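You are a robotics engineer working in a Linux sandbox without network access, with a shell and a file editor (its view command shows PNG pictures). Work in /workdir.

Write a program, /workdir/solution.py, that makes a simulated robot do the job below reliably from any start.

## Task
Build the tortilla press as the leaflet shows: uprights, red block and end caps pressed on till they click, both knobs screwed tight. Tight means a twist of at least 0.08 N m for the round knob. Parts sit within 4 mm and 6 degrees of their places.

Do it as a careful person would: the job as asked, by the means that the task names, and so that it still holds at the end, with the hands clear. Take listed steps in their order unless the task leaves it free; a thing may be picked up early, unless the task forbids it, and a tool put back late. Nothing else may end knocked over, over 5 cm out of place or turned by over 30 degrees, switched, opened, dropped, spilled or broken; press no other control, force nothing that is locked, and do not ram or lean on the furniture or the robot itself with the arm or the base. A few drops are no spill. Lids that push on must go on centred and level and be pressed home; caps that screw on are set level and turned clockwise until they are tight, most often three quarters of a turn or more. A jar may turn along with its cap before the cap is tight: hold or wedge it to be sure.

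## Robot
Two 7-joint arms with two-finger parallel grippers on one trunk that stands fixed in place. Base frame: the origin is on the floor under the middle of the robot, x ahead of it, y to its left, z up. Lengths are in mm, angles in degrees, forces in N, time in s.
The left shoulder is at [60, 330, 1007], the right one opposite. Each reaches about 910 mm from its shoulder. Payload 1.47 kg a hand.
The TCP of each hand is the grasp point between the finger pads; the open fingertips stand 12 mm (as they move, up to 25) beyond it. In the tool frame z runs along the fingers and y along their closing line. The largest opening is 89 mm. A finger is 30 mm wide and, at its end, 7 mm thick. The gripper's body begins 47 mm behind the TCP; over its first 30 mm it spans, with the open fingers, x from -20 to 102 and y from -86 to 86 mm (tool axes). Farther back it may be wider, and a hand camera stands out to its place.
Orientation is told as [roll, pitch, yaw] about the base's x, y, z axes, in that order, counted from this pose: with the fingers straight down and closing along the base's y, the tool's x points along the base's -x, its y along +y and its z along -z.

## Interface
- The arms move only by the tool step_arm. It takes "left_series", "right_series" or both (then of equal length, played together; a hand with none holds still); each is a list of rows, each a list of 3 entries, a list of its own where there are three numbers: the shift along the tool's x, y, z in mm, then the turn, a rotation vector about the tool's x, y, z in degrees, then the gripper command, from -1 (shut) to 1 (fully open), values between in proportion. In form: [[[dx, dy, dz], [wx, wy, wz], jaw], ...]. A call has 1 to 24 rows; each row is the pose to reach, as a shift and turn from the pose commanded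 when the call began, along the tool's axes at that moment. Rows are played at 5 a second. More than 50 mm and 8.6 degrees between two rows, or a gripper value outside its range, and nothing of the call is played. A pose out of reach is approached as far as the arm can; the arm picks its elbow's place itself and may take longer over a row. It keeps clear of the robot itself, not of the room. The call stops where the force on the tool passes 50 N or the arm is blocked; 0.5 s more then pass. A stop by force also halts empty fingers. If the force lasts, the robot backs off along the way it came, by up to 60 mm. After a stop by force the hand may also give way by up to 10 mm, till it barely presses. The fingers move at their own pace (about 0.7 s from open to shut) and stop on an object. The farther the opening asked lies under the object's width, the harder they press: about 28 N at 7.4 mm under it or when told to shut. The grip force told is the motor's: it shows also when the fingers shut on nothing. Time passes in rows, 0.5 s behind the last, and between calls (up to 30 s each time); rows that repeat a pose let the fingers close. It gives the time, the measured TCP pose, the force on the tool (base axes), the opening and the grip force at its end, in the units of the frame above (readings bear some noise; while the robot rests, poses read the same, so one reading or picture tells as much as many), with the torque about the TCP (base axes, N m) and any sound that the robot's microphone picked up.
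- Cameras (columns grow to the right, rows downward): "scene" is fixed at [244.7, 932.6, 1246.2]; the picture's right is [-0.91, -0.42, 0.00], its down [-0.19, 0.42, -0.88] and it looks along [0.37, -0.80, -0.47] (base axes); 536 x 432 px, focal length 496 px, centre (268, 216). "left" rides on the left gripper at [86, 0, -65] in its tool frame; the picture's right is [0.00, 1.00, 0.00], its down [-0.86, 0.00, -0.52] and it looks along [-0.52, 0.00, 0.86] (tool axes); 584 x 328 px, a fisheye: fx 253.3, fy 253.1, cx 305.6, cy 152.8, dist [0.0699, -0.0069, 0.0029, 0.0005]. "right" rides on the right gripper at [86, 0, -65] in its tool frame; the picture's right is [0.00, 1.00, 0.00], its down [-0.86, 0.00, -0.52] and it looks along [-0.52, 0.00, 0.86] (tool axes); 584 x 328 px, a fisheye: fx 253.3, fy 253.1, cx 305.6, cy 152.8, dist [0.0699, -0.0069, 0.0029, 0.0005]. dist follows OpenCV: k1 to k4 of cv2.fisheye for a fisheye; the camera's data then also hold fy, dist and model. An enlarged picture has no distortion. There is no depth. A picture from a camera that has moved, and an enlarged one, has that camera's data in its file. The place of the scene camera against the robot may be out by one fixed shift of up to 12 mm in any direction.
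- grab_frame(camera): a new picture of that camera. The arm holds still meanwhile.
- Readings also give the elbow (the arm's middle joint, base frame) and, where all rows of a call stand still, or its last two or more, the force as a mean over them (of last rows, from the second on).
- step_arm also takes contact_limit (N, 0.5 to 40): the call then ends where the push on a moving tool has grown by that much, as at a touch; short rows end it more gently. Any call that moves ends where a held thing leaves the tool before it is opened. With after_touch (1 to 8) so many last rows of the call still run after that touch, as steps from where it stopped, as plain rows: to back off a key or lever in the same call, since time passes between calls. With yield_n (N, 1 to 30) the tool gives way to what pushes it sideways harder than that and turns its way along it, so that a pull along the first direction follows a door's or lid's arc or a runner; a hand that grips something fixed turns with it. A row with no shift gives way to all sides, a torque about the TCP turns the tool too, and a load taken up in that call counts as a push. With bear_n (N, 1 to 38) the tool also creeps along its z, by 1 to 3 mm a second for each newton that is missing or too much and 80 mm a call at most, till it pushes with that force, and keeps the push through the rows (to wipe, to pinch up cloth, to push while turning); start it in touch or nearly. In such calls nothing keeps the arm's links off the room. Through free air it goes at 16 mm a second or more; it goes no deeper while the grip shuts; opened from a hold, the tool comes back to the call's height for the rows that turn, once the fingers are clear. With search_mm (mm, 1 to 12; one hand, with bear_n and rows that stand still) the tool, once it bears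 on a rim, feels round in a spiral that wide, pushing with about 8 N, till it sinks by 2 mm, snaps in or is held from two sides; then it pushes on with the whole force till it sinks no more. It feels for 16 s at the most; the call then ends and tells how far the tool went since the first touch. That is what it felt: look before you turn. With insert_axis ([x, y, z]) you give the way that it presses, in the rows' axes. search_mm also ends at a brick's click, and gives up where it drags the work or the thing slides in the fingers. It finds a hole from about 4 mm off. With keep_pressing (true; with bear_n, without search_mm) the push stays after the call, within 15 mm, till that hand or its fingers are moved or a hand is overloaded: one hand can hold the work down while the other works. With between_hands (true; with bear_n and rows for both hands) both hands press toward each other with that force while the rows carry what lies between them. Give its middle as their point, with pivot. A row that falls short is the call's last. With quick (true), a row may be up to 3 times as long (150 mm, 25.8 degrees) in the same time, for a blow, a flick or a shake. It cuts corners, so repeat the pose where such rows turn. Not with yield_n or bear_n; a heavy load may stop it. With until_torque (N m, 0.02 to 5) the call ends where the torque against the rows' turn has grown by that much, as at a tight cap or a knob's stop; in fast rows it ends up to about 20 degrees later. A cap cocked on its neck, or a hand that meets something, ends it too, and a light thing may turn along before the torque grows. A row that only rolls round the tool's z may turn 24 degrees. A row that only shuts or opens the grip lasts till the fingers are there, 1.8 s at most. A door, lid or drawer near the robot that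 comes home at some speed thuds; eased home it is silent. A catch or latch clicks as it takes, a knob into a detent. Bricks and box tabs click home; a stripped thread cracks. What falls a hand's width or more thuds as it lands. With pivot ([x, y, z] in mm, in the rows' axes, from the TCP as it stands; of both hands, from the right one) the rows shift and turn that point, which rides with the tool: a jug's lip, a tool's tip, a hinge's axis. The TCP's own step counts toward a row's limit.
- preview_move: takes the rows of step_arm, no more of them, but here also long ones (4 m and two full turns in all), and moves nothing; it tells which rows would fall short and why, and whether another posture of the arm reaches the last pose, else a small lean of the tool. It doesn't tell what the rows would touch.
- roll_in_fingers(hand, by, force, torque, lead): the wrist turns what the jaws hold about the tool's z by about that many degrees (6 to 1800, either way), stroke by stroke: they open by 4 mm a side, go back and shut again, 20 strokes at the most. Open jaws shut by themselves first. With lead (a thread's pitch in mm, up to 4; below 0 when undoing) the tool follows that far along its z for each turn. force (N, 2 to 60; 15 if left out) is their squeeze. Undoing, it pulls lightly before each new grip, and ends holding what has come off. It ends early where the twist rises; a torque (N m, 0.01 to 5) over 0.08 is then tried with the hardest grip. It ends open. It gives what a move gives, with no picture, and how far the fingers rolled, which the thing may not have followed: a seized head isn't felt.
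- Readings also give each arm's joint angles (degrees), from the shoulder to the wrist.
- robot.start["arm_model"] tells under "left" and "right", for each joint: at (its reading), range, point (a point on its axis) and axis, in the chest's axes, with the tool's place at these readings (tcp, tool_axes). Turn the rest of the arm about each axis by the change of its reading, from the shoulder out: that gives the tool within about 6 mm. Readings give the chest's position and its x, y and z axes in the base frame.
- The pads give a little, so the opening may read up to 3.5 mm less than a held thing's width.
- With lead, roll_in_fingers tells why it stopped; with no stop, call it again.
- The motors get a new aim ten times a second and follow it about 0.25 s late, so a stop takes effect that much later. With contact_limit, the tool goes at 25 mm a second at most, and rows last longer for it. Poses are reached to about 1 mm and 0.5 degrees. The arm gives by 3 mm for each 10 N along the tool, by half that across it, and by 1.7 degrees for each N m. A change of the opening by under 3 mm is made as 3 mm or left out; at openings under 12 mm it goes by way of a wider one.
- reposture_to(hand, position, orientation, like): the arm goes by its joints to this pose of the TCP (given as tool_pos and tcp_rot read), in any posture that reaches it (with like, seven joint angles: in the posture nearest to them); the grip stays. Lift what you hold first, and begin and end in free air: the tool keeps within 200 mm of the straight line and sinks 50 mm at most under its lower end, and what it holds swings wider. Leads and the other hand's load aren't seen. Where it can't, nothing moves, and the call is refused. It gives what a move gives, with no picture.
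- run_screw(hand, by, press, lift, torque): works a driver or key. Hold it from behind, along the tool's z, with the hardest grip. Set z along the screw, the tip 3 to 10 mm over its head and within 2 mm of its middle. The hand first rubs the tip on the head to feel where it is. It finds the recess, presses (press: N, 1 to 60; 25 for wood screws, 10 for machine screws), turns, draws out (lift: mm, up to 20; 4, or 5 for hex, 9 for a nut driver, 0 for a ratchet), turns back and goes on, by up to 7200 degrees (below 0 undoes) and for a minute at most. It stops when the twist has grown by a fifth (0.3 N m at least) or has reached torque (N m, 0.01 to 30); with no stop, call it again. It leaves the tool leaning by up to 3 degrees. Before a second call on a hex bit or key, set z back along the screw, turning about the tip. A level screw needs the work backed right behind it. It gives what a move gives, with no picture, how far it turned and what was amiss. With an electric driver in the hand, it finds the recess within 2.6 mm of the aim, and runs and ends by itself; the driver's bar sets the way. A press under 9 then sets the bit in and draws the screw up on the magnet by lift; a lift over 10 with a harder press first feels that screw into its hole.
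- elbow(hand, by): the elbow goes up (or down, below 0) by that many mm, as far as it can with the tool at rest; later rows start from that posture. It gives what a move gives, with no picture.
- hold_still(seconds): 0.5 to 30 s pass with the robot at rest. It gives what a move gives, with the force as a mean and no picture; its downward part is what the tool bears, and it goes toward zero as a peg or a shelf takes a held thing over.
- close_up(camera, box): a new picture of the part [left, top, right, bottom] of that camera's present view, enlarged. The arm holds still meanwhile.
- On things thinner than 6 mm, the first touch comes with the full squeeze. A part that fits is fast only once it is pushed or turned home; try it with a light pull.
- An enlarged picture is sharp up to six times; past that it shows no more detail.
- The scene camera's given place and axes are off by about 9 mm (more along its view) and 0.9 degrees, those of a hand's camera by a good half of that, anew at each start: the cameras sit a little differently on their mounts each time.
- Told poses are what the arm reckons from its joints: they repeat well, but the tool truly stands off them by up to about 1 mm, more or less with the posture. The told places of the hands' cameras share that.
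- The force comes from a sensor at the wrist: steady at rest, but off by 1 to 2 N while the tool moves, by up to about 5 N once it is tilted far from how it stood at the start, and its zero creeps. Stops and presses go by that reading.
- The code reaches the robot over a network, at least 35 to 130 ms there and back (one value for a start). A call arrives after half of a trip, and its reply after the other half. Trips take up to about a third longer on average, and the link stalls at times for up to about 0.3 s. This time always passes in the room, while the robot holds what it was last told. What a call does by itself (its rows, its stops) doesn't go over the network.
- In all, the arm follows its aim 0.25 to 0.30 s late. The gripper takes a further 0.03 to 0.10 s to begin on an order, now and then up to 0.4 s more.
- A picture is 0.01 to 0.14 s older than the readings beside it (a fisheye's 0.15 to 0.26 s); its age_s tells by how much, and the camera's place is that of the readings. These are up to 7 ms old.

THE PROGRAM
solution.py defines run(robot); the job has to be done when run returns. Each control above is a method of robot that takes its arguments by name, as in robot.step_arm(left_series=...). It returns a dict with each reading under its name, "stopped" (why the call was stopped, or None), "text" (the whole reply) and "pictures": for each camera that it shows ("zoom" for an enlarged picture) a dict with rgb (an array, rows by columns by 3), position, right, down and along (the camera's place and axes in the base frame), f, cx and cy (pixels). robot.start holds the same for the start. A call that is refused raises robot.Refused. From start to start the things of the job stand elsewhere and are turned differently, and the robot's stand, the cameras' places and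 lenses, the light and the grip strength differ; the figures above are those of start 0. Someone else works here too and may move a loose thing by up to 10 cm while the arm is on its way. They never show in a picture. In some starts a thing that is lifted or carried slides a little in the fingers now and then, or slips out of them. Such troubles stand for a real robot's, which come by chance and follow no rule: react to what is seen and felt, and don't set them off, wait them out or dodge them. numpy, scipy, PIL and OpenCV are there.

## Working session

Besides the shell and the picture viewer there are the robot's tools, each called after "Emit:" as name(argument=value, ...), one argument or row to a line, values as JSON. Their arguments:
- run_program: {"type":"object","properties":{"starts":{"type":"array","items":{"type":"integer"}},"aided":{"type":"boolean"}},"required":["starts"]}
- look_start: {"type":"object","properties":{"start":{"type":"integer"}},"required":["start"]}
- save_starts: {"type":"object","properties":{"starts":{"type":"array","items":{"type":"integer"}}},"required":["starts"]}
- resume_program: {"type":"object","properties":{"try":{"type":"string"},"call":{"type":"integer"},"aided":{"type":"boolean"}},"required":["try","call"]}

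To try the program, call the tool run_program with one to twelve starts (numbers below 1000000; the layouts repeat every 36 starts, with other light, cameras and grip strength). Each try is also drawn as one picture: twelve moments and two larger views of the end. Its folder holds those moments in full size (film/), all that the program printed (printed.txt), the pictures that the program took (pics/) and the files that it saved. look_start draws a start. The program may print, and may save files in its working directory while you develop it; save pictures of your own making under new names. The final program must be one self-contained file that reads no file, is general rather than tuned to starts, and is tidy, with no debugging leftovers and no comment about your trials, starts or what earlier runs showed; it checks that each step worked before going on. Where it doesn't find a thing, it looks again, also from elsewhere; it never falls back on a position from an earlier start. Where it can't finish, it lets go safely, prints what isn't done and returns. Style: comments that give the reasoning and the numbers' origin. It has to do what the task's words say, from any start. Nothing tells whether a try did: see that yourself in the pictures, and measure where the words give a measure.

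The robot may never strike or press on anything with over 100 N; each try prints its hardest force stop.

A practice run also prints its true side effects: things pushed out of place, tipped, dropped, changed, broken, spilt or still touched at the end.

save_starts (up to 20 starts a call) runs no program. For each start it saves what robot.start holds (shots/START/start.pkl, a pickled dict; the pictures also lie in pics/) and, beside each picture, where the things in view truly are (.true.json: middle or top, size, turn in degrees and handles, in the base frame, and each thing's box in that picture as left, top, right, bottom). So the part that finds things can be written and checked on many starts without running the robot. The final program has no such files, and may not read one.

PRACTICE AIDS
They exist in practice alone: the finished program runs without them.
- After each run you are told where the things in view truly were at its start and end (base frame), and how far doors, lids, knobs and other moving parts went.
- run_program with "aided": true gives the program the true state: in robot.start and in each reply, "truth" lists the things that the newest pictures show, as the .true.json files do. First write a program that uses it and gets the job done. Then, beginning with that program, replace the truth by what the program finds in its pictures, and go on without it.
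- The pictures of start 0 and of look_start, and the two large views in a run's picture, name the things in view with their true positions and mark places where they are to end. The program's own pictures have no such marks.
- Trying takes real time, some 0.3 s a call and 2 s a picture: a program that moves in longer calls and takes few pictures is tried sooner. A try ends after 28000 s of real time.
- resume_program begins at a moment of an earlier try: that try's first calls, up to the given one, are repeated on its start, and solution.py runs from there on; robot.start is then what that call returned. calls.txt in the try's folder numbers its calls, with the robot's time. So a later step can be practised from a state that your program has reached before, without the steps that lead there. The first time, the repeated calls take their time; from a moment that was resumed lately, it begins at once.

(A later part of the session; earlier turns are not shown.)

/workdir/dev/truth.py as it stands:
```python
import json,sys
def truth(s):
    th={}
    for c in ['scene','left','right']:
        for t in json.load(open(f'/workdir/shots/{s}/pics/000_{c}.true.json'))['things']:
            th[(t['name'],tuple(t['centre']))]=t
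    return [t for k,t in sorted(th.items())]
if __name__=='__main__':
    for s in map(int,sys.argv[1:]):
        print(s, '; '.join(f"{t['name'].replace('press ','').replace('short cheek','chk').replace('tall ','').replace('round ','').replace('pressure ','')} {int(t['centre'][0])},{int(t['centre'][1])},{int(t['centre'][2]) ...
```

```bash
cd /workdir && cat src/h_find.py
```

```text
# ----------------------------------------------------------------------------
# Finding things
# ----------------------------------------------------------------------------
CELL = 2.5          # mm; a template is forgiven about one cell
DIRECTIONS = 12     # of edges
SURE, LIKELY = 0.7, 0.5     # from near by, right poses are judged 0.75 to 0.95, wrong ones mostly under 0.65


class Chart:
    """What some pictures show of an area, as maps from above: edges by direction, and colours.
    There is a layer of maps for each height; on the right one all pictures agree."""

    def __init__(self, views, low, high, level):
        self.views, self.low, self.level, self.layers = views, vec(*low[:2]), level, {}
        self.size = tuple(np.ceil((vec(*high[:2]) - self.low) / CELL).astype(int))
        self.stacks = [self.flatten(view) for view in views]

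    def flatten(self, view):
        """A picture's maps on the chart's own level; the last map tells where the picture shows anything."""
        fine = (2 * self.size[0], 2 * self.size[1])
        corners = np.float32([(0, 0), (100, 0), (100, 100), (0, 100)]) + np.float32(fine) / 2
        places = np.c_[self.low + (corners - 0.5) * CELL / 2, np.full(4, self.level)]
        q = apply(inv(view.camera), places)
        H = cv2.getPerspectiveTransform(corners, np.float32(q[:, :2] / q[:, 2:] * view.focal + view.centre))

        def warp(image):
            return cv2.warpPerspective(image, H, fine, flags=cv2.INTER_LINEAR | cv2.WARP_INVERSE_MAP)

        shown = np.zeros(view.rgb.shape[:2], np.float32)
        shown[2:-2, 2:-2] = 1
        for corners in apply(view.tool, view.hands[0][0].corners).reshape(-1, 8, 3)[:-1]:
            cv2.fillConvexPoly(shown, cv2.convexHull(np.int32(view.project(corners))), 0)
        shown = cv2.erode(warp(shown), np.ones((7, 7), np.uint8))
        image = cv2.GaussianBlur(warp(view.blurred(1)), (0, 0), 0.7)
        slopes = [cv2.Sobel(image, -1, *order) / (8 * image + 160) for order in ((1, 0), (0, 1))]
        maps = []

        def add(fine_map):
            maps.append(np.uint8(255 * cv2.resize(fine_map * shown, self.size, interpolation=cv2.INTER_AREA) + 0.5))

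        for a in np.radians(np.arange(DIRECTIONS) * 180 / DIRECTIONS):
            across = contrast(np.cos(a) * slopes[1] - np.sin(a) * slopes[0])
            along = contrast(np.cos(a) * slopes[0] + np.sin(a) * slopes[1])
            edge = np.maximum(across - 2 * along, 0)
            add(cv2.GaussianBlur(cv2.dilate(edge ** 2 / (edge ** 2 + 0.035 ** 2), np.ones((3, 3), np.uint8)), (0, 0), 1))
        for k, name in enumerate(COLOURS):
            colour = warp(np.float32(view.colours[..., k]) / 255)
            add(cv2.dilate(colour, np.ones((3, 3), np.uint8)) if name in ("steel", "hole") else colour)
        add(1)
        return np.dstack(maps)

    def layer(self, z):
        """Seen from one eye, each other level is the chart's own, scaled about the point under the eye."""
        z = 4 * round(z / 4)
        if z not in self.layers:
            total = np.zeros(self.stacks[0].shape, np.uint16)
            for view, stack in zip(self.views, self.stacks):
                eye = view.camera[:3, 3]
                scale = (eye[2] - self.level) / max(eye[2] - z, 30)
                M = np.c_[scale * np.eye(2), (1 - scale) * ((eye[:2] - self.low) / CELL - 0.5)]
                total += cv2.warpAffine(stack, M, self.size, flags=cv2.INTER_LINEAR | cv2.WARP_INVERSE_MAP)
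            # What no picture shows counts as a little evidence, so that a half hidden thing is still tried.
            maps = np.float32(total[..., :-1] + 8) / np.float32(total[..., -1:] + 26)
            self.layers[z] = np.ascontiguousarray(255 * maps.transpose(2, 0, 1), np.uint8)
        return self.layers[z]

    def match(self, members, T):
        """For each cell, how well a group of shapes, posed as T but shifted there, agrees with the maps."""
        body, eye = Body(members, T, np.ones(6)), vec(0, 0, 1e5)
        points, along, weight = body.edges(eye)[:3]
        along = along @ T[:3, :3].T
        channels = np.round(np.degrees(np.arctan2(along[:, 1], along[:, 0])) * DIRECTIONS / 180).astype(int) % DIRECTIONS
        every = len(points) // 70 + 1
        marks = [(points[::every], channels[::every], 0.6 * weight[::every] / weight[::every].sum())]
        spots = body.spots(eye)[::len(members) // 3 + 1]
        marks += [(spots[:, :3], DIRECTIONS + spots[:, 3].astype(int), 0.4 * spots[:, 4] / spots[:, 4].sum())]
        total = np.zeros(self.size[::-1], np.uint16)
        width, height = self.size
        for points, channels, weights in marks:
            points = apply(T, points)
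            for (i, j), z, channel, w in zip(np.round(points[:, :2] / CELL).astype(int), points[:, 2], channels, weights):
                if abs(i) < width and abs(j) < height:
                    part = self.layer(z)[channel, max(j, 0):height + min(j, 0), max(i, 0):width + min(i, 0)]
                    total[max(-j, 0):height - max(j, 0), max(-i, 0):width - max(i, 0)] += part * np.uint16(round(200 * w))
        return total / np.float32(200 * 255)

    def guesses(self, shape, up, floors, count, yaws=(0, 360), members=None):
        """The best few poses of a shape with a given side up, on any of the floors. It may be one of a group's members."""
        span = 360 / len(shape.twins) if abs(up[2]) > 0.99 else 360
        step = min(15, np.degrees(1.8 * CELL / shape.radius))
        poses = [resting(shape, up, yaw, vec(0, 0, floor)) for floor in floors
                 for yaw in np.arange(yaws[0], min(yaws[1], yaws[0] + span), step)]
        best, which = np.zeros(self.size[::-1], np.float32), np.zeros(self.size[::-1], int)
        for k, T in enumerate(poses):
            score = self.match(members or alone(shape), T)
            which[score > best] = k
            best = np.maximum(best, score)
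        found = []
        for _ in range(count):
            j, i = np.unravel_index(best.argmax(), best.shape)
            found.append((best[j, i], shifted(poses[which[j, i]], np.r_[self.low + CELL * vec(i + 0.5, j + 0.5), 0])))
            cv2.circle(best, (int(i), int(j)), int(np.clip(0.5 * shape.radius, 10, 30) / CELL), 0, -1)
        return found


def colour_share(shape, T, views, screens):
    """How well the pictures show the shape's colours on it, and its own colour nowhere just outside it; 0 to 1."""
    on, off = [], []
    for view in views:
        eye = apply(inv(T), view.camera[:3, 3])

        def seen(points, colours, weights):
            shown = view.shows(apply(T, points), 2, screens)
            u, v = np.round(view.project(apply(T, points[shown]))).astype(int).T
            return np.c_[view.colours[v, u, colours[shown].astype(int)] / 255, weights[shown]]

        spots = shape.seen_spots(eye)
        on.append(seen(spots[:, :3], spots[:, 3], spots[:, 4]))
        points, along = shape.edges(eye)[:2]
        across = 3 * unit(np.cross(along, eye - points))
        beside = np.r_[points + across, points - across]
        beside = beside[~shape.hides(2 * beside - eye, eye, 2)]
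        off.append(seen(beside, np.full(len(beside), COLOURS.index(shape.colour)), np.ones(len(beside))))
    on, off = (rows[:, 0] @ rows[:, 1] / max(rows[:, 1].sum(), 1) for rows in map(np.concatenate, (on, off)))
    return on - off * (shape.colour in ("brown", "red", "black", "yellow"))


def judge(bench, thing, T, views, spread=(5, 5, 4, 8, 8, 6), spans=(6, 3, 1.5)):
    """Fits the thing from the guess T. Returns how good the result is, up to 1, and the pose."""
    shape, screens = thing.shape, bench.screens([thing], apply(T, thing.shape.middle))
    edges, T = fit(alone(shape), T, views, spread, spans, screens)
    quality = 0.7 * edges + 0.3 * colour_share(shape, T, views, screens)
    if shape.holds and not engaged(shape, inv(bench.press) @ T):
        # It can neither float nor lie inside something else. The boards' frames are hollow, so they may be entered.
        outline = apply(T, np.r_[shape.corners, shape.samples[::2, :3], shape.core])
        sunk = -bench.room(outline, [thing] + bench.every(*FLAT_THINGS)).min()
        quality -= 0.06 * (max(sunk - 2.5, 0) + max(bench.room(outline, [thing]).min() - 4, 0))
        # A part that no picture shows whole is easily made up of other things' edges.
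        quality -= 0.3 * (1 - np.any([view.shows(outline) for view in views], 0).mean())
    return quality, T


def engaged(shape, T, seats=None):
    """Whether a part at T in the press frame is at one of its seats, or well on its way into it."""
    low, high = (-shape.corners[:, 2].max() + 3, 3) if shape in (LONG_PIN, SHORT_PIN) else (-3, ENTRY[shape] - 2)
    return any(np.linalg.norm(local[:2, 3]) < 4 + 0.05 * shape.radius and low < local[2, 3] < high and angle(local[:3, 2], Z) < 10
               and min(gap(local, twin)[1] for twin in shape.twins) < (50 if shape in (LONG_PIN, SHORT_PIN, CAP) else 15)
               for local in (inv(seat) @ T for seat in seats or SEATS[shape]))


def variants(shape, T):
    """Poses that look much like T from above: propped up on an edge or a frame, or slid along its length."""
    middle = apply(T, shape.middle)
    long = T[:3, np.argmax(np.ptp(shape.corners, axis=0))]
    long = unit(long * (1, 1, 0)) if abs(long[2]) < 0.7 else T[:3, 0]
    turns = [turn(long, roll) for roll in (-28, -14, 14, 28)] + [turn(np.cross(Z, long), pitch) for pitch in (-8, 8)]
    if shape.radius > 100:
        turns = [turn(long, roll) for roll in (-18, -6, 6, 18)] + [turn(np.cross(Z, long), pitch) for pitch in (-4, 4)]
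    return [pose(middle, R) @ pose(-middle) @ T for R in turns] + [shifted(T, by * long) for by in (-10, 10)]


def settle(bench, thing, T, views):
    """Judges a guess and its variants, and returns the best."""
    middle = apply(T, thing.shape.middle)
    views = sorted((view for view in views if view.shows(apply(T, thing.shape.samples[:, :3])).mean() > 0.15),
                   key=lambda view: np.linalg.norm(view.camera[:3, 3] - middle) / view.focal ** 0.3)[:4]
    if not views:
        return 0.0, T
    best = judge(bench, thing, T, views)
    if thing.shape.holds and best[0] > 0.35:
        for _ in range(2):
            middle = apply(best[1], thing.shape.middle)
            flipped = pose(middle, turn(Z, 180)) @ pose(-middle) @ best[1]
            tries = [flipped] + variants(thing.shape, best[1])
            better = best_of(judge(bench, thing, guess, views) for guess in tries)
            if better[0] < best[0] + 0.01:
                break
            best = better
    return best


def candidates(bench, chart, thing, count, floors, yaws=(0, 360)):
    """Judged poses for a thing in the chart, the best first; enough of them to hold count things."""
    shape = thing.shape
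    guesses = [guess for up in [*shape.rests, *shape.perches] for guess in chart.guesses(shape, up, floors, count + 2, yaws)]
    guesses.sort(key=lambda guess: -guess[0])
    results = [settle(bench, thing, T, chart.views) for score, T in guesses[:4 * count + 4] if score > 0.65 * guesses[0][0]]
    log("search", shape.name, [(round(float(g[0]), 2), round(float(r[0]), 2)) for g, r in zip(guesses, results)])  # DEBUG
    return sorted(results, key=lambda result: -result[0])


def search(bench, chart, shape, count, floors):
    """Adds up to count things of a shape that the chart shows to the bench."""
    found = []
    for quality, T in candidates(bench, chart, Thing(shape, None), count, floors):
        apart = all(shape.distance(apply(inv(other.T) @ T, shape.core)).min() > 1 for other in found)
        phantom = any(kind is shape and np.linalg.norm(apply(T, shape.middle) - place) < 15 for kind, place in bench.phantoms)
        if quality > LIKELY and len(found) < count and apart and not phantom:
            found.append(Thing(shape, T))
            found[-1].quality = quality  # DEBUG
    bench.things += found


def find_furniture(bench, chart):
    """Adds the leaflet and the two boards to the bench. All three face the robot."""
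    def options(shape):
        results = candidates(bench, chart, Thing(shape, None), 1, [bench.table], (-30, 30))
        return [(quality, [Thing(shape, T)]) for quality, T in results if quality > 0.35] + [(0, [])]

    # The boards differ only in their fittings, so they are told apart as a pair.
    pairs = [(q + r, a + b) for (q, a), (r, b) in itertools.product(options(PLATE_BOARD), options(LEVER_BOARD))
             if not (a and b and gap(a[0].T, b[0].T)[0] < 230)]
    bench.things += best_of(pairs)[1] + options(LEAFLET)[0][1]


def find_clutter(bench, chart):
    """Marks the gloves and cloths that lie about, by their strong colours."""
    maps = chart.layer(bench.table + 40)
    gaudy = cv2.blur(np.maximum(*(maps[DIRECTIONS + COLOURS.index(name)] for name in ("gaudy", "red"))), (12, 12))
    spots = np.array([(*(chart.low + CELL * 12 * vec(i, j)), bench.table) for j, i in np.argwhere(gaudy[::12, ::12] > 110)]).reshape(-1, 3)
    bench.things += [Thing(CLUTTER, pose(spot)) for spot in spots[bench.room(spots + 10 * Z, table=False) > 35]]


def base_in(view):
    """The judged pose of the base in a picture. Its white disc, 136 mm across, tells how far below it lies."""
    r, _, b = view.blurred(1).transpose(2, 0, 1) + 1
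    eye, best = view.camera[:3, 3], (0.0, None)
    tried = []
    for limit in np.arange(0.1, 0.45, 0.04):    # the camera's cast is not known yet
        mask = cv2.morphologyEx(np.uint8(((r - b) / r < limit) & (r > 70)), cv2.MORPH_OPEN, np.ones((5, 5), np.uint8))
        for outline in cv2.findContours(mask, cv2.RETR_LIST, cv2.CHAIN_APPROX_NONE)[0]:
            rays = np.c_[(outline[:, 0] - view.centre) / view.focal, np.ones(len(outline))] @ view.camera[:3, :3].T
            if len(outline) < 120 or rays[:, 2].max() > -0.2:
                continue
            rim = rays[:, :2] / -rays[:, 2:]    # on a level 1 mm under the camera
            centre, radius = cv2.minEnclosingCircle(np.float32(rim))
            middle = eye + 68 / radius * vec(*centre, -1)
            round_share = (np.linalg.norm(rim - centre, axis=1) > 0.93 * radius).mean()
            if round_share > 0.5 and 150 < 68 / radius < 700 and all(np.linalg.norm(middle - other) > 15 for other in tried):
                tried.append(middle)
                poses = [pose(middle, turn(Z, yaw)) for yaw in range(0, 180, 4)]
                T = best_of(fit(alone(BASE), T, [view], (3, 3, 8, 0.1, 0.1, 3), (7, 3)) for T in poses)[1]
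                ends = [T, T @ pose(rotation=turn(Z, 180))]
                best = best_of([best] + [fit(alone(BASE), T, [view], (3, 3, 8, 1, 1, 2), (5, 2.5)) for T in ends])
    return best


def mount_from(views, near, guess):
    """The base's score and pose, and the camera's error on its mount, from views of the base. These alone leave
    a shift of up to 3 mm that a small turn makes up for; near views of the hand's own fingertips settle that."""
    def refit(shift, T):
        error = pose(shift)
        far, close = ([copy.copy(view) for view in group] for group in (views, near))
        for view in far + close:
            view.camera = view.camera @ error
        base, mount = Body(alone(BASE), T, (20, 20, 10, 0.1, 0.1, 5)), [(far + close, (5, 5, 12, 1, 1, 1))]
        tips = [Body(alone(FINGERTIPS), view.tool, (0.2, 0.2, 0.2, 0.1, 0.1, 0.1), views=[view]) for view in close]
        error = error @ fit_all([base], far, (12, 8, 5, 2.5), mount)[0]
        error = error @ fit_all([base, *tips], far, (9, 5, 2.5, 1.5), mount + each_shaky(far, 0.6))[0]
        return base.score, base.T, error

    # Camera and guess may be off by the width of a mortise, which would mislead the fit. So it begins from the disc:
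    # the base's middle has to be the same in all views, once each camera is shifted by the same error.
    found = [(view.camera[:3, :3], T[:3, 3]) for view, (score, T) in zip(views, map(base_in, views)) if score > 0.55]
    rows = [np.c_[-R, AXES] for R, _ in found] + [0.1 * np.eye(6)]
    start = np.linalg.lstsq(np.vstack(rows), np.concatenate([middle for _, middle in found] + [0 * Z, 0.1 * guess[:3, 3]]), rcond=None)[0]
    # The base's ends differ only in the spacing of the mortises.
    ends = [pose(start[3:], guess[:3, :3] @ turn(Z, half_turn)) for half_turn in (0, 180)]
    return best_of(refit(start[:3] + (0, aside, 0), T) for T in ends for aside in (0, -6, 6))
```

```bash
cd /workdir && cat src/c_parts.py; cat dev/debug.py dev/lib.py dev/ed.py
```

```text
# ----------------------------------------------------------------------------
# The kit. All sizes were measured on enlarged pictures of the parts.
# The press frame lies in the middle of the base's top, x toward the tall posts.
# As the leaflet shows, the pins go in along +y, from the side of the plate's stud.
# ----------------------------------------------------------------------------
BASE_HEIGHT = 34.0
MORTISE_DEPTH = 22.0
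HINGE_X = 105.0                 # the cheeks stand at -105, the posts at +105
CHEEK_Y, POST_Y = 32.0, 25.0    # middles of the mortises
PLATE_HINGE_Z, LEVER_HINGE_Z = 27.2, 71.2


def kit_part(shape, colour, symmetry, rests, holds, grams, perches=()):
    """symmetry: how many turns about z leave it the same. rests: its directions that can point up
    while it lies safely; perches: those in which it may be found, but is not to be set down.
    holds: (closing axis, width, points to grip about) for the fingers."""
    shape.colour, shape.rests, shape.perches, shape.holds, shape.grams = colour, rests, perches, holds, grams
    shape.twins = [pose(rotation=turn(Z, 360 * k / symmetry)) for k in range(symmetry)]
    return shape.done()


def make_base():
    s = Shape("base", 5)
    s.box((-140, -85, -BASE_HEIGHT), (140, 85, 0), weight=0.6)
    for x, y in ((-HINGE_X, CHEEK_Y), (-HINGE_X, -CHEEK_Y), (HINGE_X, POST_Y), (HINGE_X, -POST_Y)):
        for side in (-1, 1):
            s.line(vec(x - 18.4, y + side * 9.4, 0), vec(x + 18.4, y + side * 9.4, 0), Z, -side * FLAT * Y, 0, 2, HOLE)
            s.line(vec(x + side * 18.4, y - 9.4, 0), vec(x + side * 18.4, y + 9.4, 0), Z, -side * FLAT * X, 0, 2, HOLE)
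    s.ring(vec(0, 0, 0.2), Z, 68, FLAT)
    for a in range(0, 360, 30):
        s.spot("pale", turn(Z, a) @ vec(55, 0, 0), Z)
    return kit_part(s, "wood", 1, [Z], [], 1000)


def make_upright(name, length, hole_z):
    """Origin in the middle; the hole is at the +z end and runs along y."""
    s = Shape(name, 3)
    s.box((-18, -9, -length / 2), (18, 9, length / 2), 1.0, colour="brown")
    for side in (-1, 1):
        s.hole(vec(0, side * 9, hole_z + MORTISE_DEPTH - length / 2), side * Y, 5.9)
    # Held 45 mm or more over its foot, it can go 10 mm into the mortise with the fingers clear.
    points = [vec(0, 0, z - length / 2) for z in np.arange(length - 12, 20, -11)]
    perches = [Z, -Z, turn(Z, 30) @ Y, turn(Z, -30) @ Y]     # on end, or propped on the edge of a board
    return kit_part(s, "brown", 2, [Y, X], [(X, 36, points), (Y, 18, points)], 0.42 * length, perches)


def add_stud(s, x, y, z):
    s.rod(x, y, z, z + 11, 3, kind=METAL, colour="steel")
    s.ring(vec(x, y, z + 11), Z, 3, rounding=0.6, kind=METAL)
    s.spot("steel", vec(x, y, z + 11), Z, 6)


def make_plate():
    """Origin in the middle of the underside; the rib's tongue points along -x."""
    s = Shape("plate", 5)
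    s.box((-75, -75, 0), (75, 75, 14), 0.5, colour="wood")
    s.box((-120, -22, 14), (60, 22, 38), 0.7, colour="wood")
    s.hole(vec(-15, 0, 38), Z, 5.4, 2)
    for side in (-1, 1):
        s.hole(vec(-HINGE_X, side * 22, PLATE_HINGE_Z), side * Y, 5.7)
    add_stud(s, 45, -53, 14)
    # Slab and rib together balance at x = -11.
    return kit_part(s, "wood", 1, [Z], [(Y, 44, [vec(-11, 0, 26)])], 300)


def make_lever():
    """Origin in the middle of the bar; the hole is at the +x end."""
    s = Shape("lever", 5)
    s.box((-127.5, -15, -13), (127.5, 15, 13), 1.0, colour="wood")
    for side in (-1, 1):
        s.hole(vec(112.5, side * 15, 0), side * Y, 5.9)
    add_stud(s, -110.3, 0, 13)
    points = [vec(x, 0, 0) for x in (0, -20, 20)]
    return kit_part(s, "wood", 1, [Z], [(Y, 30, points), (Z, 26, points)], 120, [Y, -Y])


def make_block():
    """Origin at the root of its peg. It can balance on the peg, or tip over it to one side."""
    s = Shape("block", 3)
    s.box((-28, -16, 0), (28, 16, 20), 1.0, colour="red")
    s.rod(0, 0, -13, 0, 5, 0.5)
    perches = [Z, turn(X, -48) @ Z, turn(Y, 29) @ Z]
    holds = [(Y, 32, [vec(x, 0, 10) for x in (0, -14, 14)]), (X, 56, [vec(0, 0, 10)])]
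    return kit_part(s, "red", 2, [-Z, Y, X], holds, 25, perches)


def make_pin(name, length):
    """Origin under the head; the shaft runs along +z."""
    s = Shape(name, 2.5)
    s.box((-10, -10, -16), (10, 10, 0), 1.5, colour="black")
    s.rod(0, 0, 0, length, 5, kind=METAL, colour="steel")
    s.ring(vec(0, 0, length), Z, 5, rounding=1, weight=2, kind=METAL)
    points = [vec(0, 0, z) for z in (-10, -14, -18, -22)]
    return kit_part(s, "black", 4, [X], [(X, 20, points)], 60)


def make_cap():
    """Origin at the mouth of its bore; the body lies along +z."""
    s = Shape("cap", 2)
    s.box((-10, -10, 0), (10, 10, 18), 1.0, colour="red")
    s.hole(vec(0, 0, 0), -Z, 5.5)
    points = [vec(0, 0, z) for z in (10, 14, 18, 22)]
    return kit_part(s, "red", 4, [X, Z, -Z], [(X, 20, points)], 8)


def make_knob():
    """Origin at the mouth of its thread. On its side it leans on head and foot, 17 degrees off level."""
    s = Shape("knob", 2)
    s.rod(0, 0, 0, 15, 9, colour="brown")
    s.rod(0, 0, 19, 30, 15, colour="brown")
    s.rods[-1] = (vec(0, 0, 24.5), 15, 7.5)     # the solid head includes its cone and its rounded top
    s.ring(vec(0, 0, 0), -Z, 9)
    s.ring(vec(0, 0, 19), -Z, 15)
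    s.ring(vec(0, 0, 32), Z, 15, rounding=3)
    s.hole(vec(0, 0, 0), -Z, 3.3, 0.5)
    s.spot("brown", vec(0, 0, 32), Z, 4)
    # Held with a corner of the pads, it can be taken and laid down by a hand that leans far.
    holds = [(X, width, [vec(0, y, z) for y in (0, -9, 9)]) for width, z in ((30, 25), (18, 7))]
    return kit_part(s, "brown", 24, [Z, -Z, turn(X, -73) @ Z], holds, 10)


def make_board(name, fittings):
    """A 330 x 240 mm tray, origin in the middle of its top, with its low frames and rests."""
    s = Shape(name, 8)
    s.box((-165, -120, -10), (165, 120, 0), 1.0)
    for x, y in itertools.product(np.linspace(-150, 150, 7), np.linspace(-105, 105, 5)):
        s.spot("yellow", vec(x, y, 0), Z)
    for x, y, length, width, height in fittings:
        s.box((x - length / 2, y - width / 2, 0), (x + length / 2, y + width / 2, height), weight=2)
    return kit_part(s, "yellow", 1, [Z], [], 0)


def make_leaflet():
    """An A3 card that leans back by 27 degrees; z runs up along it from the middle of its lower edge."""
    s = Shape("leaflet", 12)
    s.box((0, -210, 0), (3, 210, 297), weight=0)
    s.line(vec(0, -210, 0), vec(0, 210, 0), -X, -Z)
    for side in (-1, 1):    # only its lower part is in the pictures that look down on the table
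        s.line(vec(0, side * 210, 0), vec(0, side * 210, 110), -X, side * Y, weight=2)
    for y in np.linspace(-200, 200, 11):
        s.spot("pale", vec(0, y, 5), -X)
        s.spot("pale", vec(0, y, 14), -X)
        s.spot("tinted", vec(-12, y, -6), -X, 2)    # the table before it
    return kit_part(s, "pale", 1, [turn(Y, -27) @ Z], [], 0)


def make_clutter():
    """A column of space over a spot where gloves or a cloth lie; they are about 100 mm high."""
    s = Shape("clutter")
    s.box((-20, -20, 0), (20, 20, 100), weight=0)
    return kit_part(s, "gaudy", 1, [Z], [], 0)


LEAFLET, CLUTTER = make_leaflet(), make_clutter()
BASE, PLATE, LEVER, BLOCK, CAP, KNOB = make_base(), make_plate(), make_lever(), make_block(), make_cap(), make_knob()
CHEEK = make_upright("cheek", 68, PLATE_HINGE_Z)
POST = make_upright("post", 112, LEVER_HINGE_Z)
LONG_PIN, SHORT_PIN = make_pin("long pin", 94), make_pin("short pin", 80)
PLATE_BOARD = make_board("plate board", [(-125, 5, 28, 45, 10), (-125, 75, 28, 45, 10), (90, -87, 56, 32, 16)])
LEVER_BOARD = make_board("lever board", [(130, 88, 28, 45, 10), (130, 19, 28, 45, 10),
                                         (27, 88, 7, 28, 5), (26, 34, 7, 28, 5)])

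KIT = {PLATE: 1, LEVER: 1, LONG_PIN: 1, SHORT_PIN: 1, POST: 2, CHEEK: 2, BLOCK: 1, KNOB: 2, CAP: 2}    # largest first

# Where each part belongs, in the press frame.
ALONG_PIN = turn(X, -90)
SEATS = {CHEEK: [pose((-HINGE_X, y, 34 - MORTISE_DEPTH)) for y in (CHEEK_Y, -CHEEK_Y)],
         POST: [pose((HINGE_X, y, 56 - MORTISE_DEPTH)) for y in (POST_Y, -POST_Y)],
         PLATE: [pose()],
         LONG_PIN: [pose((-HINGE_X, -CHEEK_Y - 9, PLATE_HINGE_Z), ALONG_PIN)],
         BLOCK: [pose((-15, 0, 38))],
         LEVER: [pose((HINGE_X - 112.5, 0, LEVER_HINGE_Z))],
         SHORT_PIN: [pose((HINGE_X, -POST_Y - 9, LEVER_HINGE_Z), ALONG_PIN)],
         CAP: [pose((HINGE_X, POST_Y + 9, LEVER_HINGE_Z), ALONG_PIN), pose((-HINGE_X, CHEEK_Y + 9, PLATE_HINGE_Z), ALONG_PIN)],
         KNOB: [pose((45, -53, 14)), pose((HINGE_X - 112.5 - 110.3, 0, LEVER_HINGE_Z + 13))]}
HINGES = {PLATE: vec(-HINGE_X, 0, PLATE_HINGE_Z), LEVER: vec(112.5, 0, 0)}     # in their own frames
# How far from its seat each part begins to enter; the pins do so by their length.
ENTRY = {CHEEK: MORTISE_DEPTH, POST: MORTISE_DEPTH, PLATE: 32, LEVER: 32, BLOCK: 13, CAP: 12, KNOB: 11}


# ----------------------------------------------------------------------------
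# The hand, in the tool frame, measured on pictures from the other hand
# ----------------------------------------------------------------------------
CAMERA_MOUNT = pose((86, 0, -65), np.array([Y, unit(vec(-0.855, 0, -0.519)), unit(vec(-0.519, 0, 0.855))]).T)
FULL_OPENING = 88.8


def tip_reach(opening):
    """How far the fingertips stand beyond the TCP: they swing on 55 mm links."""
    return np.sqrt(55 ** 2 - (opening / 2 - 8.9) ** 2) - 30


def knuckle(opening):
    """(y, z) of the outer corner of a finger's linkage."""
    table = (0, 22, 53, 89)
    return np.interp(opening, table, (52, 63, 76, 87)), np.interp(opening, table, (-37, -43, -52, -68))


def hand_shape(opening, whole=False):
    """The parts of the hand that stand in its own camera's view; or the whole of it, with camera and wrist."""
    s, half, tip = Shape("hand"), opening / 2, tip_reach(opening)
    for side in (-1, 1):
        for x, y0, y1, z0, z1 in ((15, 0, 7, -40, 0), (8, 7, 13, -45, -7), (14, 3, 20, -75, -39), (12, 15, 45, -75, -48)):
            low, high = sorted((side * (half + y0), side * (half + y1)))
            s.box((-x, low, tip + z0), (x, high, tip + z1), weight=0)
    s.box((-25, -55, -150), (19, 55, -49), weight=0)
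    if whole:
        s.box((-30, -55, -150), (30, 55, -52), weight=0)
        s.box((70, -18, -95), (110, 18, -52), weight=0)
        s.box((-55, -20, -150), (80, 20, -88), weight=0)
        s.box((-42, -42, -330), (42, 42, -150), weight=0)
    return s.done()


def make_fingertips():
    """The outline of the open pads as the hand's own camera sees it: the tip and the far side of each."""
    s, half, tip = Shape("fingertips", 1.5), FULL_OPENING / 2, tip_reach(FULL_OPENING) - 2.1
    for side in (-1, 1):
        s.line(vec(-10, side * half, tip), vec(10, side * half, tip), -side * Y, -FLAT * Z, kind=HOLE)
        s.line(vec(-14.5, side * half, tip - 5), vec(-14.5, side * half, tip - 22), -side * Y, FLAT * X, kind=HOLE)
        s.box((-14, side * (half + 3) - 2, tip - 40), (14, side * (half + 3) + 2, tip - 1), weight=0)
    return s.done()


FINGERTIPS = make_fingertips()


def hand_balls(opening):
    """The hand as balls: x, y, z, radius, and the share of a safety margin that each needs.
    The pads are known best and have to come closest."""
    half, tip = opening / 2, tip_reach(opening)
    corner_y, corner_z = knuckle(opening)
    finger = [(x, half + 3.5, tip - z, 3.5, 0) for x in (-11.5, -4, 4, 11.5) for z in (3.5, 11, 19, 27, 36)]
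    finger += [(0, half + 6.5, tip - z, 6.5, 0.1) for z in (13, 22, 31, 40)]
    finger += [(x, half + y, tip - z, 7.5, 0.2) for x in (-6, 6) for y, z in ((12, 46), (21, 53), (29, 60))]
    finger += [(0, corner_y - 8, corner_z - 2, 9, 0.4), (0, (corner_y + half + 21) / 2, (corner_z + tip - 62) / 2, 9, 0.4)]
    balls = finger + [(x, -y, z, r, share) for x, y, z, r, share in finger]
    balls += [(x, y, -59, 13, 0.4) for x in (-8, 15) for y in (-40, -20, 0, 20, 40)]
    balls += [(0, y, z, r, 1) for y in (-25, 0, 25) for z, r in ((-85, 30), (-120, 36))]
    balls += [(-43, 0, z, 20, 1) for z in (-112, -138)]
    balls += [(90, 0, -72, 21, 0.6), (68, 0, -94, 11, 1), (50, 0, -108, 11, 1)]
    balls += [(0, 0, z, 43, 1) for z in (-160, -195, -230, -260)]
    return np.array(balls)


# ---- development aids (not part of the final program) ----
import pickle, time, traceback, os
CALLS = [0]
def fmt(x):
    if isinstance(x, np.ndarray): return "[" + " ".join(f"{v:.1f}".replace("-0.0", "0").replace(".0", "") for v in x.ravel()) + "]"
    if isinstance(x, (tuple, list)): return "(" + " ".join(map(fmt, x)) + ")"
    return f"{x:.2f}" if isinstance(x, (float, np.floating)) else str(x)
def log(*a):
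    with open("log.txt", "a") as f: f.write(" ".join(map(fmt, a)) + "\n")
def pp(T):
    return fmt(T[:3, 3]) + fmt(Rotation.from_matrix(T[:3, :3]).as_euler("xyz", degrees=True))
def trace_call(link, name, args, reply):
    CALLS[0] += 1
    extra = [l for l in reply["text"].split("\n") if not l.startswith(("left_", "right_", "chest", "t:", "left joints", "right joints"))]
    s = f"#{CALLS[0]} t={link.last['t']} {name} " + str({k: (len(v) if k.endswith('series') else np.round(v, 2).tolist() if isinstance(v, (list, float)) else v) for k, v in args.items()})
    if name not in ("close_up", "hold_still", "preview_move"):
        for h in ("left", "right"):
            if h + "_series" in args or args.get("hand") == h:
                s += f" {h[0]} p={reply[h+'_tool_pos']} r={reply[h+'_tcp_rot']} F={reply[h+'_contact_force']} M={reply[h+'_torque']} o={reply[h+'_opening']} g={reply[h+'_finger_force']} q={np.round(reply[h+'_joint angles']).astype(int).tolist()}"
    if name == "close_up":
        side = args["camera"]
        with open("views.txt", "a") as f: f.write(f"{CALLS[0]} {side} {link.last[side + '_opening']}\n")
        extra = []
    with open("calls_log.txt", "a") as f: f.write(s + (" || " + " | ".join(extra) if extra else "") + "\n")
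    if reply.get("truth"): link.truth = reply["truth"]
def overlay(name, views, items, scale=0.75):
    from PIL import Image
    ims = []
    for v in views:
        im = np.ascontiguousarray(v.rgb.copy())
        for shape, T in items:
            P = apply(T, shape.edges(apply(inv(T), v.camera[:3, 3]))[0])
            P = P[v.shows(P, 0, [(s, t) for s, t in items if t is not T])]
            for u in v.project(P): cv2.circle(im, (int(u[0] * 16), int(u[1] * 16)), 14, (0, 255, 255), -1, cv2.LINE_AA, 4)
        ims.append(cv2.resize(im, None, fx=scale, fy=scale, interpolation=cv2.INTER_AREA))
    Image.fromarray(np.hstack(ims)).save(name if "/" in name else f"ov_{CALLS[0]:03d}_{name.replace(' ', '_')}.jpg", quality=88)
NAMES = {"press base": "BASE", "press plate": "PLATE", "press lever": "LEVER", "long pin": "LONG_PIN", "short pin": "SHORT_PIN", "short cheek": "CHEEK", "tall post": "POST",
         "pressure block": "BLOCK", "red end cap": "CAP", "round knob": "KNOB", "press plate board": "PLATE_BOARD", "press lever board": "LEVER_BOARD"}
def truth_pose(t):
    """rough pose from a truth entry (direction of any tilt is unknown)"""
    if t["name"] not in NAMES: return None
    shape = globals()[NAMES[t["name"]]]; c = vec(*t["centre"]); R = turn(Z, t["yaw"])
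    if shape in (PLATE_BOARD, LEVER_BOARD): return shape, pose(c, turn(Z, t["yaw"] + 90))
    if shape in (CHEEK, POST, KNOB, LONG_PIN, SHORT_PIN, CAP): R = R @ turn(X, t["tilt"])
    if shape in (LONG_PIN, SHORT_PIN, CAP): R = turn(Z, t["yaw"] + 90) @ turn(Y, 90)
    return shape, pose(c - R @ shape.middle, R)
def bench_from_truth(things):
    bench = Bench(); bench.table = 740.0
    for t in things:
        r = truth_pose(t)
        if r: bench.things.append(Thing(*r))
    base = bench.every(BASE)[0]; base.seat = np.eye(4)
    left = bench.every(PLATE_BOARD)[0]
    if not bench.every(LEVER_BOARD):
        pin = bench.every(LONG_PIN)[0]; R = turn(Z, heading(pin.T[:3, 2]))
        bench.things.append(Thing(LEVER_BOARD, pose(np.r_[(pin.middle - R @ vec(9, 88, 0))[:2], 750], R)))
    lane = np.mean([b.T[1, 3] for b in bench.every(PLATE_BOARD, LEVER_BOARD)])
    bench.things.append(Thing(LEAFLET, pose((base.T[0, 3] + 237, lane, 740), turn(Y, 27))))
    return bench
def checkpoint(link, bench, name):
    ids = {id(v): k for k, v in globals().items() if isinstance(v, Shape)}
    state = dict(table=bench.table, things=[(ids[id(t.shape)], t.T.tolist(), None if t.seat is None else t.seat.tolist()) for t in bench.things],
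                 arms=[(a.mount_error.tolist(), a.asked_opening, bench.things.index(a.held) if a.held else None, None if a.in_hand is None else a.in_hand.tolist(), a.width, a.white.tolist()) for a in link.arms], sure=[t.sure for t in bench.things], calls=CALLS[0])
    import json
    json.dump(state, open(f"cp_{CALLS[0]:04d}_{name.replace(' ', '_')}.json", "w"))
    import resource
    log("== checkpoint", CALLS[0], name, "t =", link.last["t"], "MB", resource.getrusage(0).ru_maxrss // 1024, "cpu", int(time.process_time()), time.strftime("%H:%M"))
RESUME = None
class Enough(BaseException): pass
TROUBLES = [0, 6]
def stop_on_trouble():
    TROUBLES[0] += 1
    if TROUBLES[0] >= TROUBLES[1]: raise Enough()
def start_up(robot):
    """link and bench, from the truth or from an embedded checkpoint"""
    if RESUME is None:
        link = Link(robot); return link, None
    state, extra = RESUME
    robot.start.setdefault("pictures", {})
    for side in ("left", "right"): robot.start["pictures"][side] = dict(extra["lens"], rgb=np.zeros((328, 584, 3)))
    robot.start["arm_model"] = extra["arm_model"]
    link = Link(robot); bench = Bench(); bench.table = state["table"]; CALLS[0] = state["calls"]
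    for name, T, seat in state["things"]:
        t = Thing(globals()[name], np.array(T)); t.seat = None if seat is None else np.array(seat); bench.things.append(t)
    for t, s in zip(bench.things, state["sure"]): t.sure = s
    for a, (m, o, h, ih, w, white) in zip(link.arms, state["arms"]):
        a.white = np.float32(white)
        a.mount_error, a.asked_opening, a.width = np.array(m), o, w
        a.held, a.in_hand = (None if h is None else bench.things[h]), (None if ih is None else np.array(ih))
        if a.held: a.taken_from = a.held.T; a.held.T = a.pose @ a.in_hand
    return link, bench
def all_truth(robot, link):
    """truth of everything, after moving both hands to see the whole table"""
    seen = {}
    def add(ts):
        for t in ts or []: seen[(t["name"], tuple(t["centre"]))] = t
    add(robot.start.get("truth"))
    return list(seen.values())
def save_views(name, views, **more):
    rows = [dict(side=v.arm.side, told=v.told, tool=v.tool, focal=v.focal, centre=v.centre, opening=v.opening, png=cv2.imencode(".png", v.rgb)[1].tobytes(),
                 mount=v.arm.mount_error, white=v.arm.white) for v in views]
    pickle.dump(dict(views=rows, **more), open(name, "wb"))
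def load_views(name):
    d = pickle.load(open(name, "rb")); views = []
    class A: pass
    for r in d["views"]:
        a = A(); a.side, a.mount_error, a.pose, a.opening, a.held = r["side"], r["mount"], r["tool"], r["opening"], None
        a.other = A(); a.other.opening, a.other.pose = 88, pose((0, 0, 3000))
        R = r["told"][:3, :3]
        views.append(View(dict(right=R[:, 0], down=R[:, 1], along=R[:, 2], position=r["told"][:3, 3], f=r["focal"], cx=r["centre"][0] + .5, cy=r["centre"][1] + .5,
                               rgb=cv2.imdecode(np.frombuffer(r["png"], np.uint8), 1)), a))
        a.white = r.get("white", np.float32([1.07, 1.02, 0.91]))
    if "white" not in d["views"][0] and len(views) == 17:
        for k in (1, 9):
            w = np.median([sample(v.blurred(3), v.project(d['press'][None, :3, 3])[None])[0, 0] for v in views[k:k + 4]], 0)
            for v in views[k:k + 8]: v.arm.white = w / w.mean()
    return views, d
def resumed(builder, steps):
    if RESUME is None: return builder, steps
    link, bench = start_up(builder.link.robot)
    builder = Builder(link, bench); builder.centre = bench.press[:3, 3]
    steps = list(builder.steps())
    return builder, steps[len(bench.mounted) + (len(bench.mounted) > 1 or abs(wrap(heading(bench.press[:3, 0]) + 90)) < 9):]
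def prepare_start(robot):
    if RESUME is not None:
        extra = RESUME[1]
        robot.start.setdefault("pictures", {})
        for side in ("left", "right"): robot.start["pictures"][side] = dict(extra["lens"], rgb=np.zeros((328, 584, 3)))
        robot.start["arm_model"] = extra["arm_model"]
_run = run
def run(robot):
    prepare_start(robot)
    try: _run(robot)
    except Enough: log("enough troubles")
import sys, glob, pickle, time, os
os.environ.setdefault("OPENBLAS_NUM_THREADS", "1")
sys.path.insert(0, '/workdir/dev')
from truth import truth
_text = "".join(open(f).read() for f in sorted(glob.glob('/workdir/src/*.py'))) + open('/workdir/dev/debug.py').read()
open('/tmp/_all.py', 'w').write(_text)
exec(compile(_text, '/tmp/_all.py', 'exec'))
SURVEYS = {int(f.split('start')[1].split('/')[0]): f for f in sorted(glob.glob('/workdir/runs/*/survey.pkl'))}
def log(*a): print(" ".join(map(fmt, a)))
def offline(cp):
    """link and bench from a checkpoint file, with both hands far away"""
    import json
    global RESUME
    class F: pass
    r = F(); r.start = pickle.load(open('/workdir/shots/0/start.pkl', 'rb'))
    for s, y in (("left", 470), ("right", -470)): r.start[s + "_tool_pos"] = [300, y * 2, 1030]
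    RESUME = (json.load(open(cp)), dict(lens={k: r.start['pictures']['left'][k] for k in ("f", "fy", "cx", "cy", "dist")}, arm_model=r.start['arm_model']))
    return start_up(r)
def run_views(folder, calls=None):
    """{call: View} for the close-ups of a run, with the mounts of its last checkpoint"""
    import json
    cp = json.load(open(sorted(glob.glob(folder + '/cp_*.json'))[-1])); out = {}
    rows = [l.split() for l in open(folder + '/views.txt')]; files = sorted(glob.glob(folder + '/pics/*zoom*.png'))
    class A: pass
    for (call, side, opening), f in zip(rows, files):
        if calls is not None and int(call) not in calls: continue
        j = json.load(open(f[:-4] + '.json')); a = A(); st = cp['arms'][side == 'right']
        j = j.get('camera', j) if isinstance(j.get('camera'), dict) else j
        told = pose(j['position'], Rotation.from_matrix(np.array([j['right'], j['down'], j['along']]).T).as_matrix())
        a.side, a.mount_error, a.pose, a.opening, a.held, a.white = side, np.array(st[0]), told @ inv(CAMERA_MOUNT), float(opening), None, np.float32(st[5])
        a.other = A(); a.other.opening, a.other.pose = 88, pose((0, 0, 3000))
        out[int(call)] = View(dict(j, rgb=cv2.imread(f)[..., ::-1].copy()), a)
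    return out
def sub(f, a, b, cnt=1):
    f = f if '/' in f else __import__('glob').glob(f'/workdir/src/{f}*.py')[0]
    s = open(f).read(); assert a in s, (f, a); open(f, 'w').write(s.replace(a, b, cnt))
def between(f, a, b, new):
    """replace from the start of a up to (not including) b; b=None: to the end"""
    f = f if '/' in f else __import__('glob').glob(f'/workdir/src/{f}*.py')[0]
    s = open(f).read(); i = s.index(a); j = len(s) if b is None else s.index(b, i + 1); open(f, 'w').write(s[:i] + new + s[j:])
```

```bash
cd /workdir && cat dev/lg; ls runs/ | tail -12; grep -n "" runs/029_start15/log.txt | tail -60 | cut -c1-220
```

```text
#!/bin/bash
# lg RUN START [N]: tail of the log
grep -v "^search [a-z ]* *[[(]\|^ *[~^]*$" /workdir/runs/$1_start$2/log.txt | sed 's/np.float64//g; s/\([0-9]\.[0-9][0-9]\)[0-9]*/\1/g; s/  */ /g' | tail -${3:-20} | cut -c1-${4:-190}
027_start13
027_start3
027_start8
028_start1
029_start0
029_start10
029_start11
029_start13
029_start15
029_start21
029_start4
029_start8
182:   feel in None [-5.5 -0.1 -10 0 -0.1 0] [-3 4.1 7.9]
183:   advance 14 [0 -0.2 13.8] [0.2 -0.1 0.1] [0.2 -0.1 0.3] False
184:   advance -4 [0.4 0.3 1.1] [0.1 -0.1 0] [0.2 -0.2 0.6] True
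185:   squeeze [0.2 -0.2 0.6] ([551.4 -37.1 890.5]) 0
186:   squeeze [0.8 -0.2 2] ([551.4 -37.1 890.5]) 0
187:   squeeze [0.2 0.2 4.9] ([552.3 -37.3 890.2]) 0
188:   squeeze [0.4 0.4 5.7] ([551.9 -37.4 890.2]) 0
189:   squeeze [0.4 1 8.3] ([552.7 -37.3 890.1]) 0
190:   squeeze [0.2 1.3 9.6] ([553.3 -37.4 890.1]) 0
191:   squeeze [0.6 1.3 11.9] ([553.8 -37.2 889.9]) 0
192:   squeeze [0 1.7 13.5] ([554 -37.4 889.6]) 0
193:   squeeze [0.1 1 14.7] ([553.9 -37.3 889.5]) 0
194:   squeeze [-5.6 3.8 18] ([551.7 -36.9 889]) 1
195:   ease ([-2.2 1.1 12.4])
196:   ease ([1 -1.2 8.9])
197:   ease ([0.9 -0.8 6.1])
198:   ease ([1.4 -1.3 4.8])
199:   ease ([0.6 -0.3 4.1])
200:   ease ([0.9 -0.8 2.9])
201:   ease ([1.3 -1 2.1])
202:== checkpoint 543 the second post t = 952.80 MB 361 cpu 244 04:27
203:plan plate left 2.22 [694.7 416.2 798.1][-179.5 -0.1 0.3] 60.00 True
204:  flat 0.81 0.80 [0 0.1 -0.1 0.2 0 0]
205:  pick fit 0.81 [0 -1.6 -0.2 -0.4 0.1 -0.1]
206:  grip 44.00 44 [0 0.8 0.1 -0.1 -0.1 0]
207:== checkpoint 555 taken plate t = 969.80 MB 361 cpu 244 04:27
208:  watch 0.60 [470.9 26.5 936.5][-180 30 -120] [1.2 0.3 0.5 0.2 0.5 0.3]
209:  slid 0.67 0.67 [-0.9 4.3 1.9 -1.6 -1.1 -1.7]
210:  compare [1.9 -0.2 -1.2 0 0.3 -0.2] 0.66 host [1 0.3 0.2 0 0 -0.3] 0.29 cam ([-1.4 0.2 -1.1 0.1 0.1 -0.1])
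211:TROUBLE the plate the press is not where it was
212:unwind right [28.8 1.7 11.4 131.2 27.5 20.8 136.3] False
213:  press [-9.2 1.6 -0.6 0 -0.1 0] 0.82 2
214:== checkpoint 572 taken plate t = 998.90 MB 361 cpu 251 04:28
215:  watch 0.86 [414.4 43.4 1030][-180 30 -135] [1.1 0.3 0.5 0.2 0.5 0.3]
216:  slid 0.28 0.29 [-0.1 1.2 -7.6 -12.6 -1.1 -1]
217:  compare [0 -0.5 -1.2 0.2 -0.6 0.4] 0.18 host [-0.1 0.8 -0.1 0 0.1 -0.1] 0.75 cam ([0.6 0.3 -0.5 -0.1 0.1 -0.1])
218:TROUBLE the plate the plate does not sit in the fingers as it should
219:unwind right [-29.6 -36 66.3 127.7 51.3 45.9 146.1] False
220:  press [-0.1 0.2 -0.2 0 0 0] 0.83 1
221:== checkpoint 592 taken plate t = 1036.10 MB 361 cpu 256 04:30
222:  watch 0.87 [595.9 -5.1 1029.8][180 30 -75] [1.1 0.3 0.5 0.2 0.5 0.3]
223:  slid 0.40 0.66 [0.2 -4.6 -6.1 20.9 1.8 -1.3]
224:  compare [-13.6 0 7 -0.1 -29 0.9] 0.50 host [0 0 0 0 0 0] 0.00 cam ([0 0 0.9 0 -0.1 0.1])
225:TROUBLE the plate the press is not where it was
226:TROUBLE the plate the left hand was stopped on its way: stopped in row 5 (left hand): the force on the tool passed its limit at 237 N (the readings are from after the stop) (hand on the other arm); the commanded pose
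227:unwind right [17.2 27 4.7 74.8 28.5 77.6 90.5] False
228:  press [0.2 -0.1 0.2 0 0.1 0.1] 0.81 1
229:== checkpoint 614 taken plate t = 1074.90 MB 361 cpu 263 04:31
230:  watch 1.16 [414.6 43.4 1030.1][-180 30 -135] [1.1 0.3 0.5 0.2 0.5 0.3]
231:  slid 0.27 0.30 [0.9 -8.4 -6.4 -11.4 -1.2 0.6]
232:  compare [0.9 0.4 -1 -0.4 0 0.5] 0.17 host [-0.6 0.6 -0.7 0 0.1 -0.1] 0.80 cam ([0.7 0 -1.2 0 0.1 -0.1])
233:TROUBLE the plate the plate does not sit in the fingers as it should
234:unwind right [-24.1 -30.2 63.6 128.6 43.8 41.2 150.5] False
235:  press [-0.1 0 -0.1 0 0 -0.1] 0.82 1
236:== checkpoint 634 taken plate t = 1112.30 MB 361 cpu 269 04:32
237:  watch 1.16 [596.2 -5.3 1029.9][180 30 -75] [1.1 0.3 0.5 0.2 0.5 0.3]
238:  slid 0.41 0.92 [-0.3 -3.2 -5.9 31.7 3.1 0]
239:  compare [-14.8 -0.1 5.8 0.2 -32.1 -0.1] 0.87 host [0 0 0 0 0 0] 0.00 cam ([-0.3 0.8 -0.7 0 -0.1 -0.1])
240:TROUBLE the plate the press is not where it was
241:enough troubles
```

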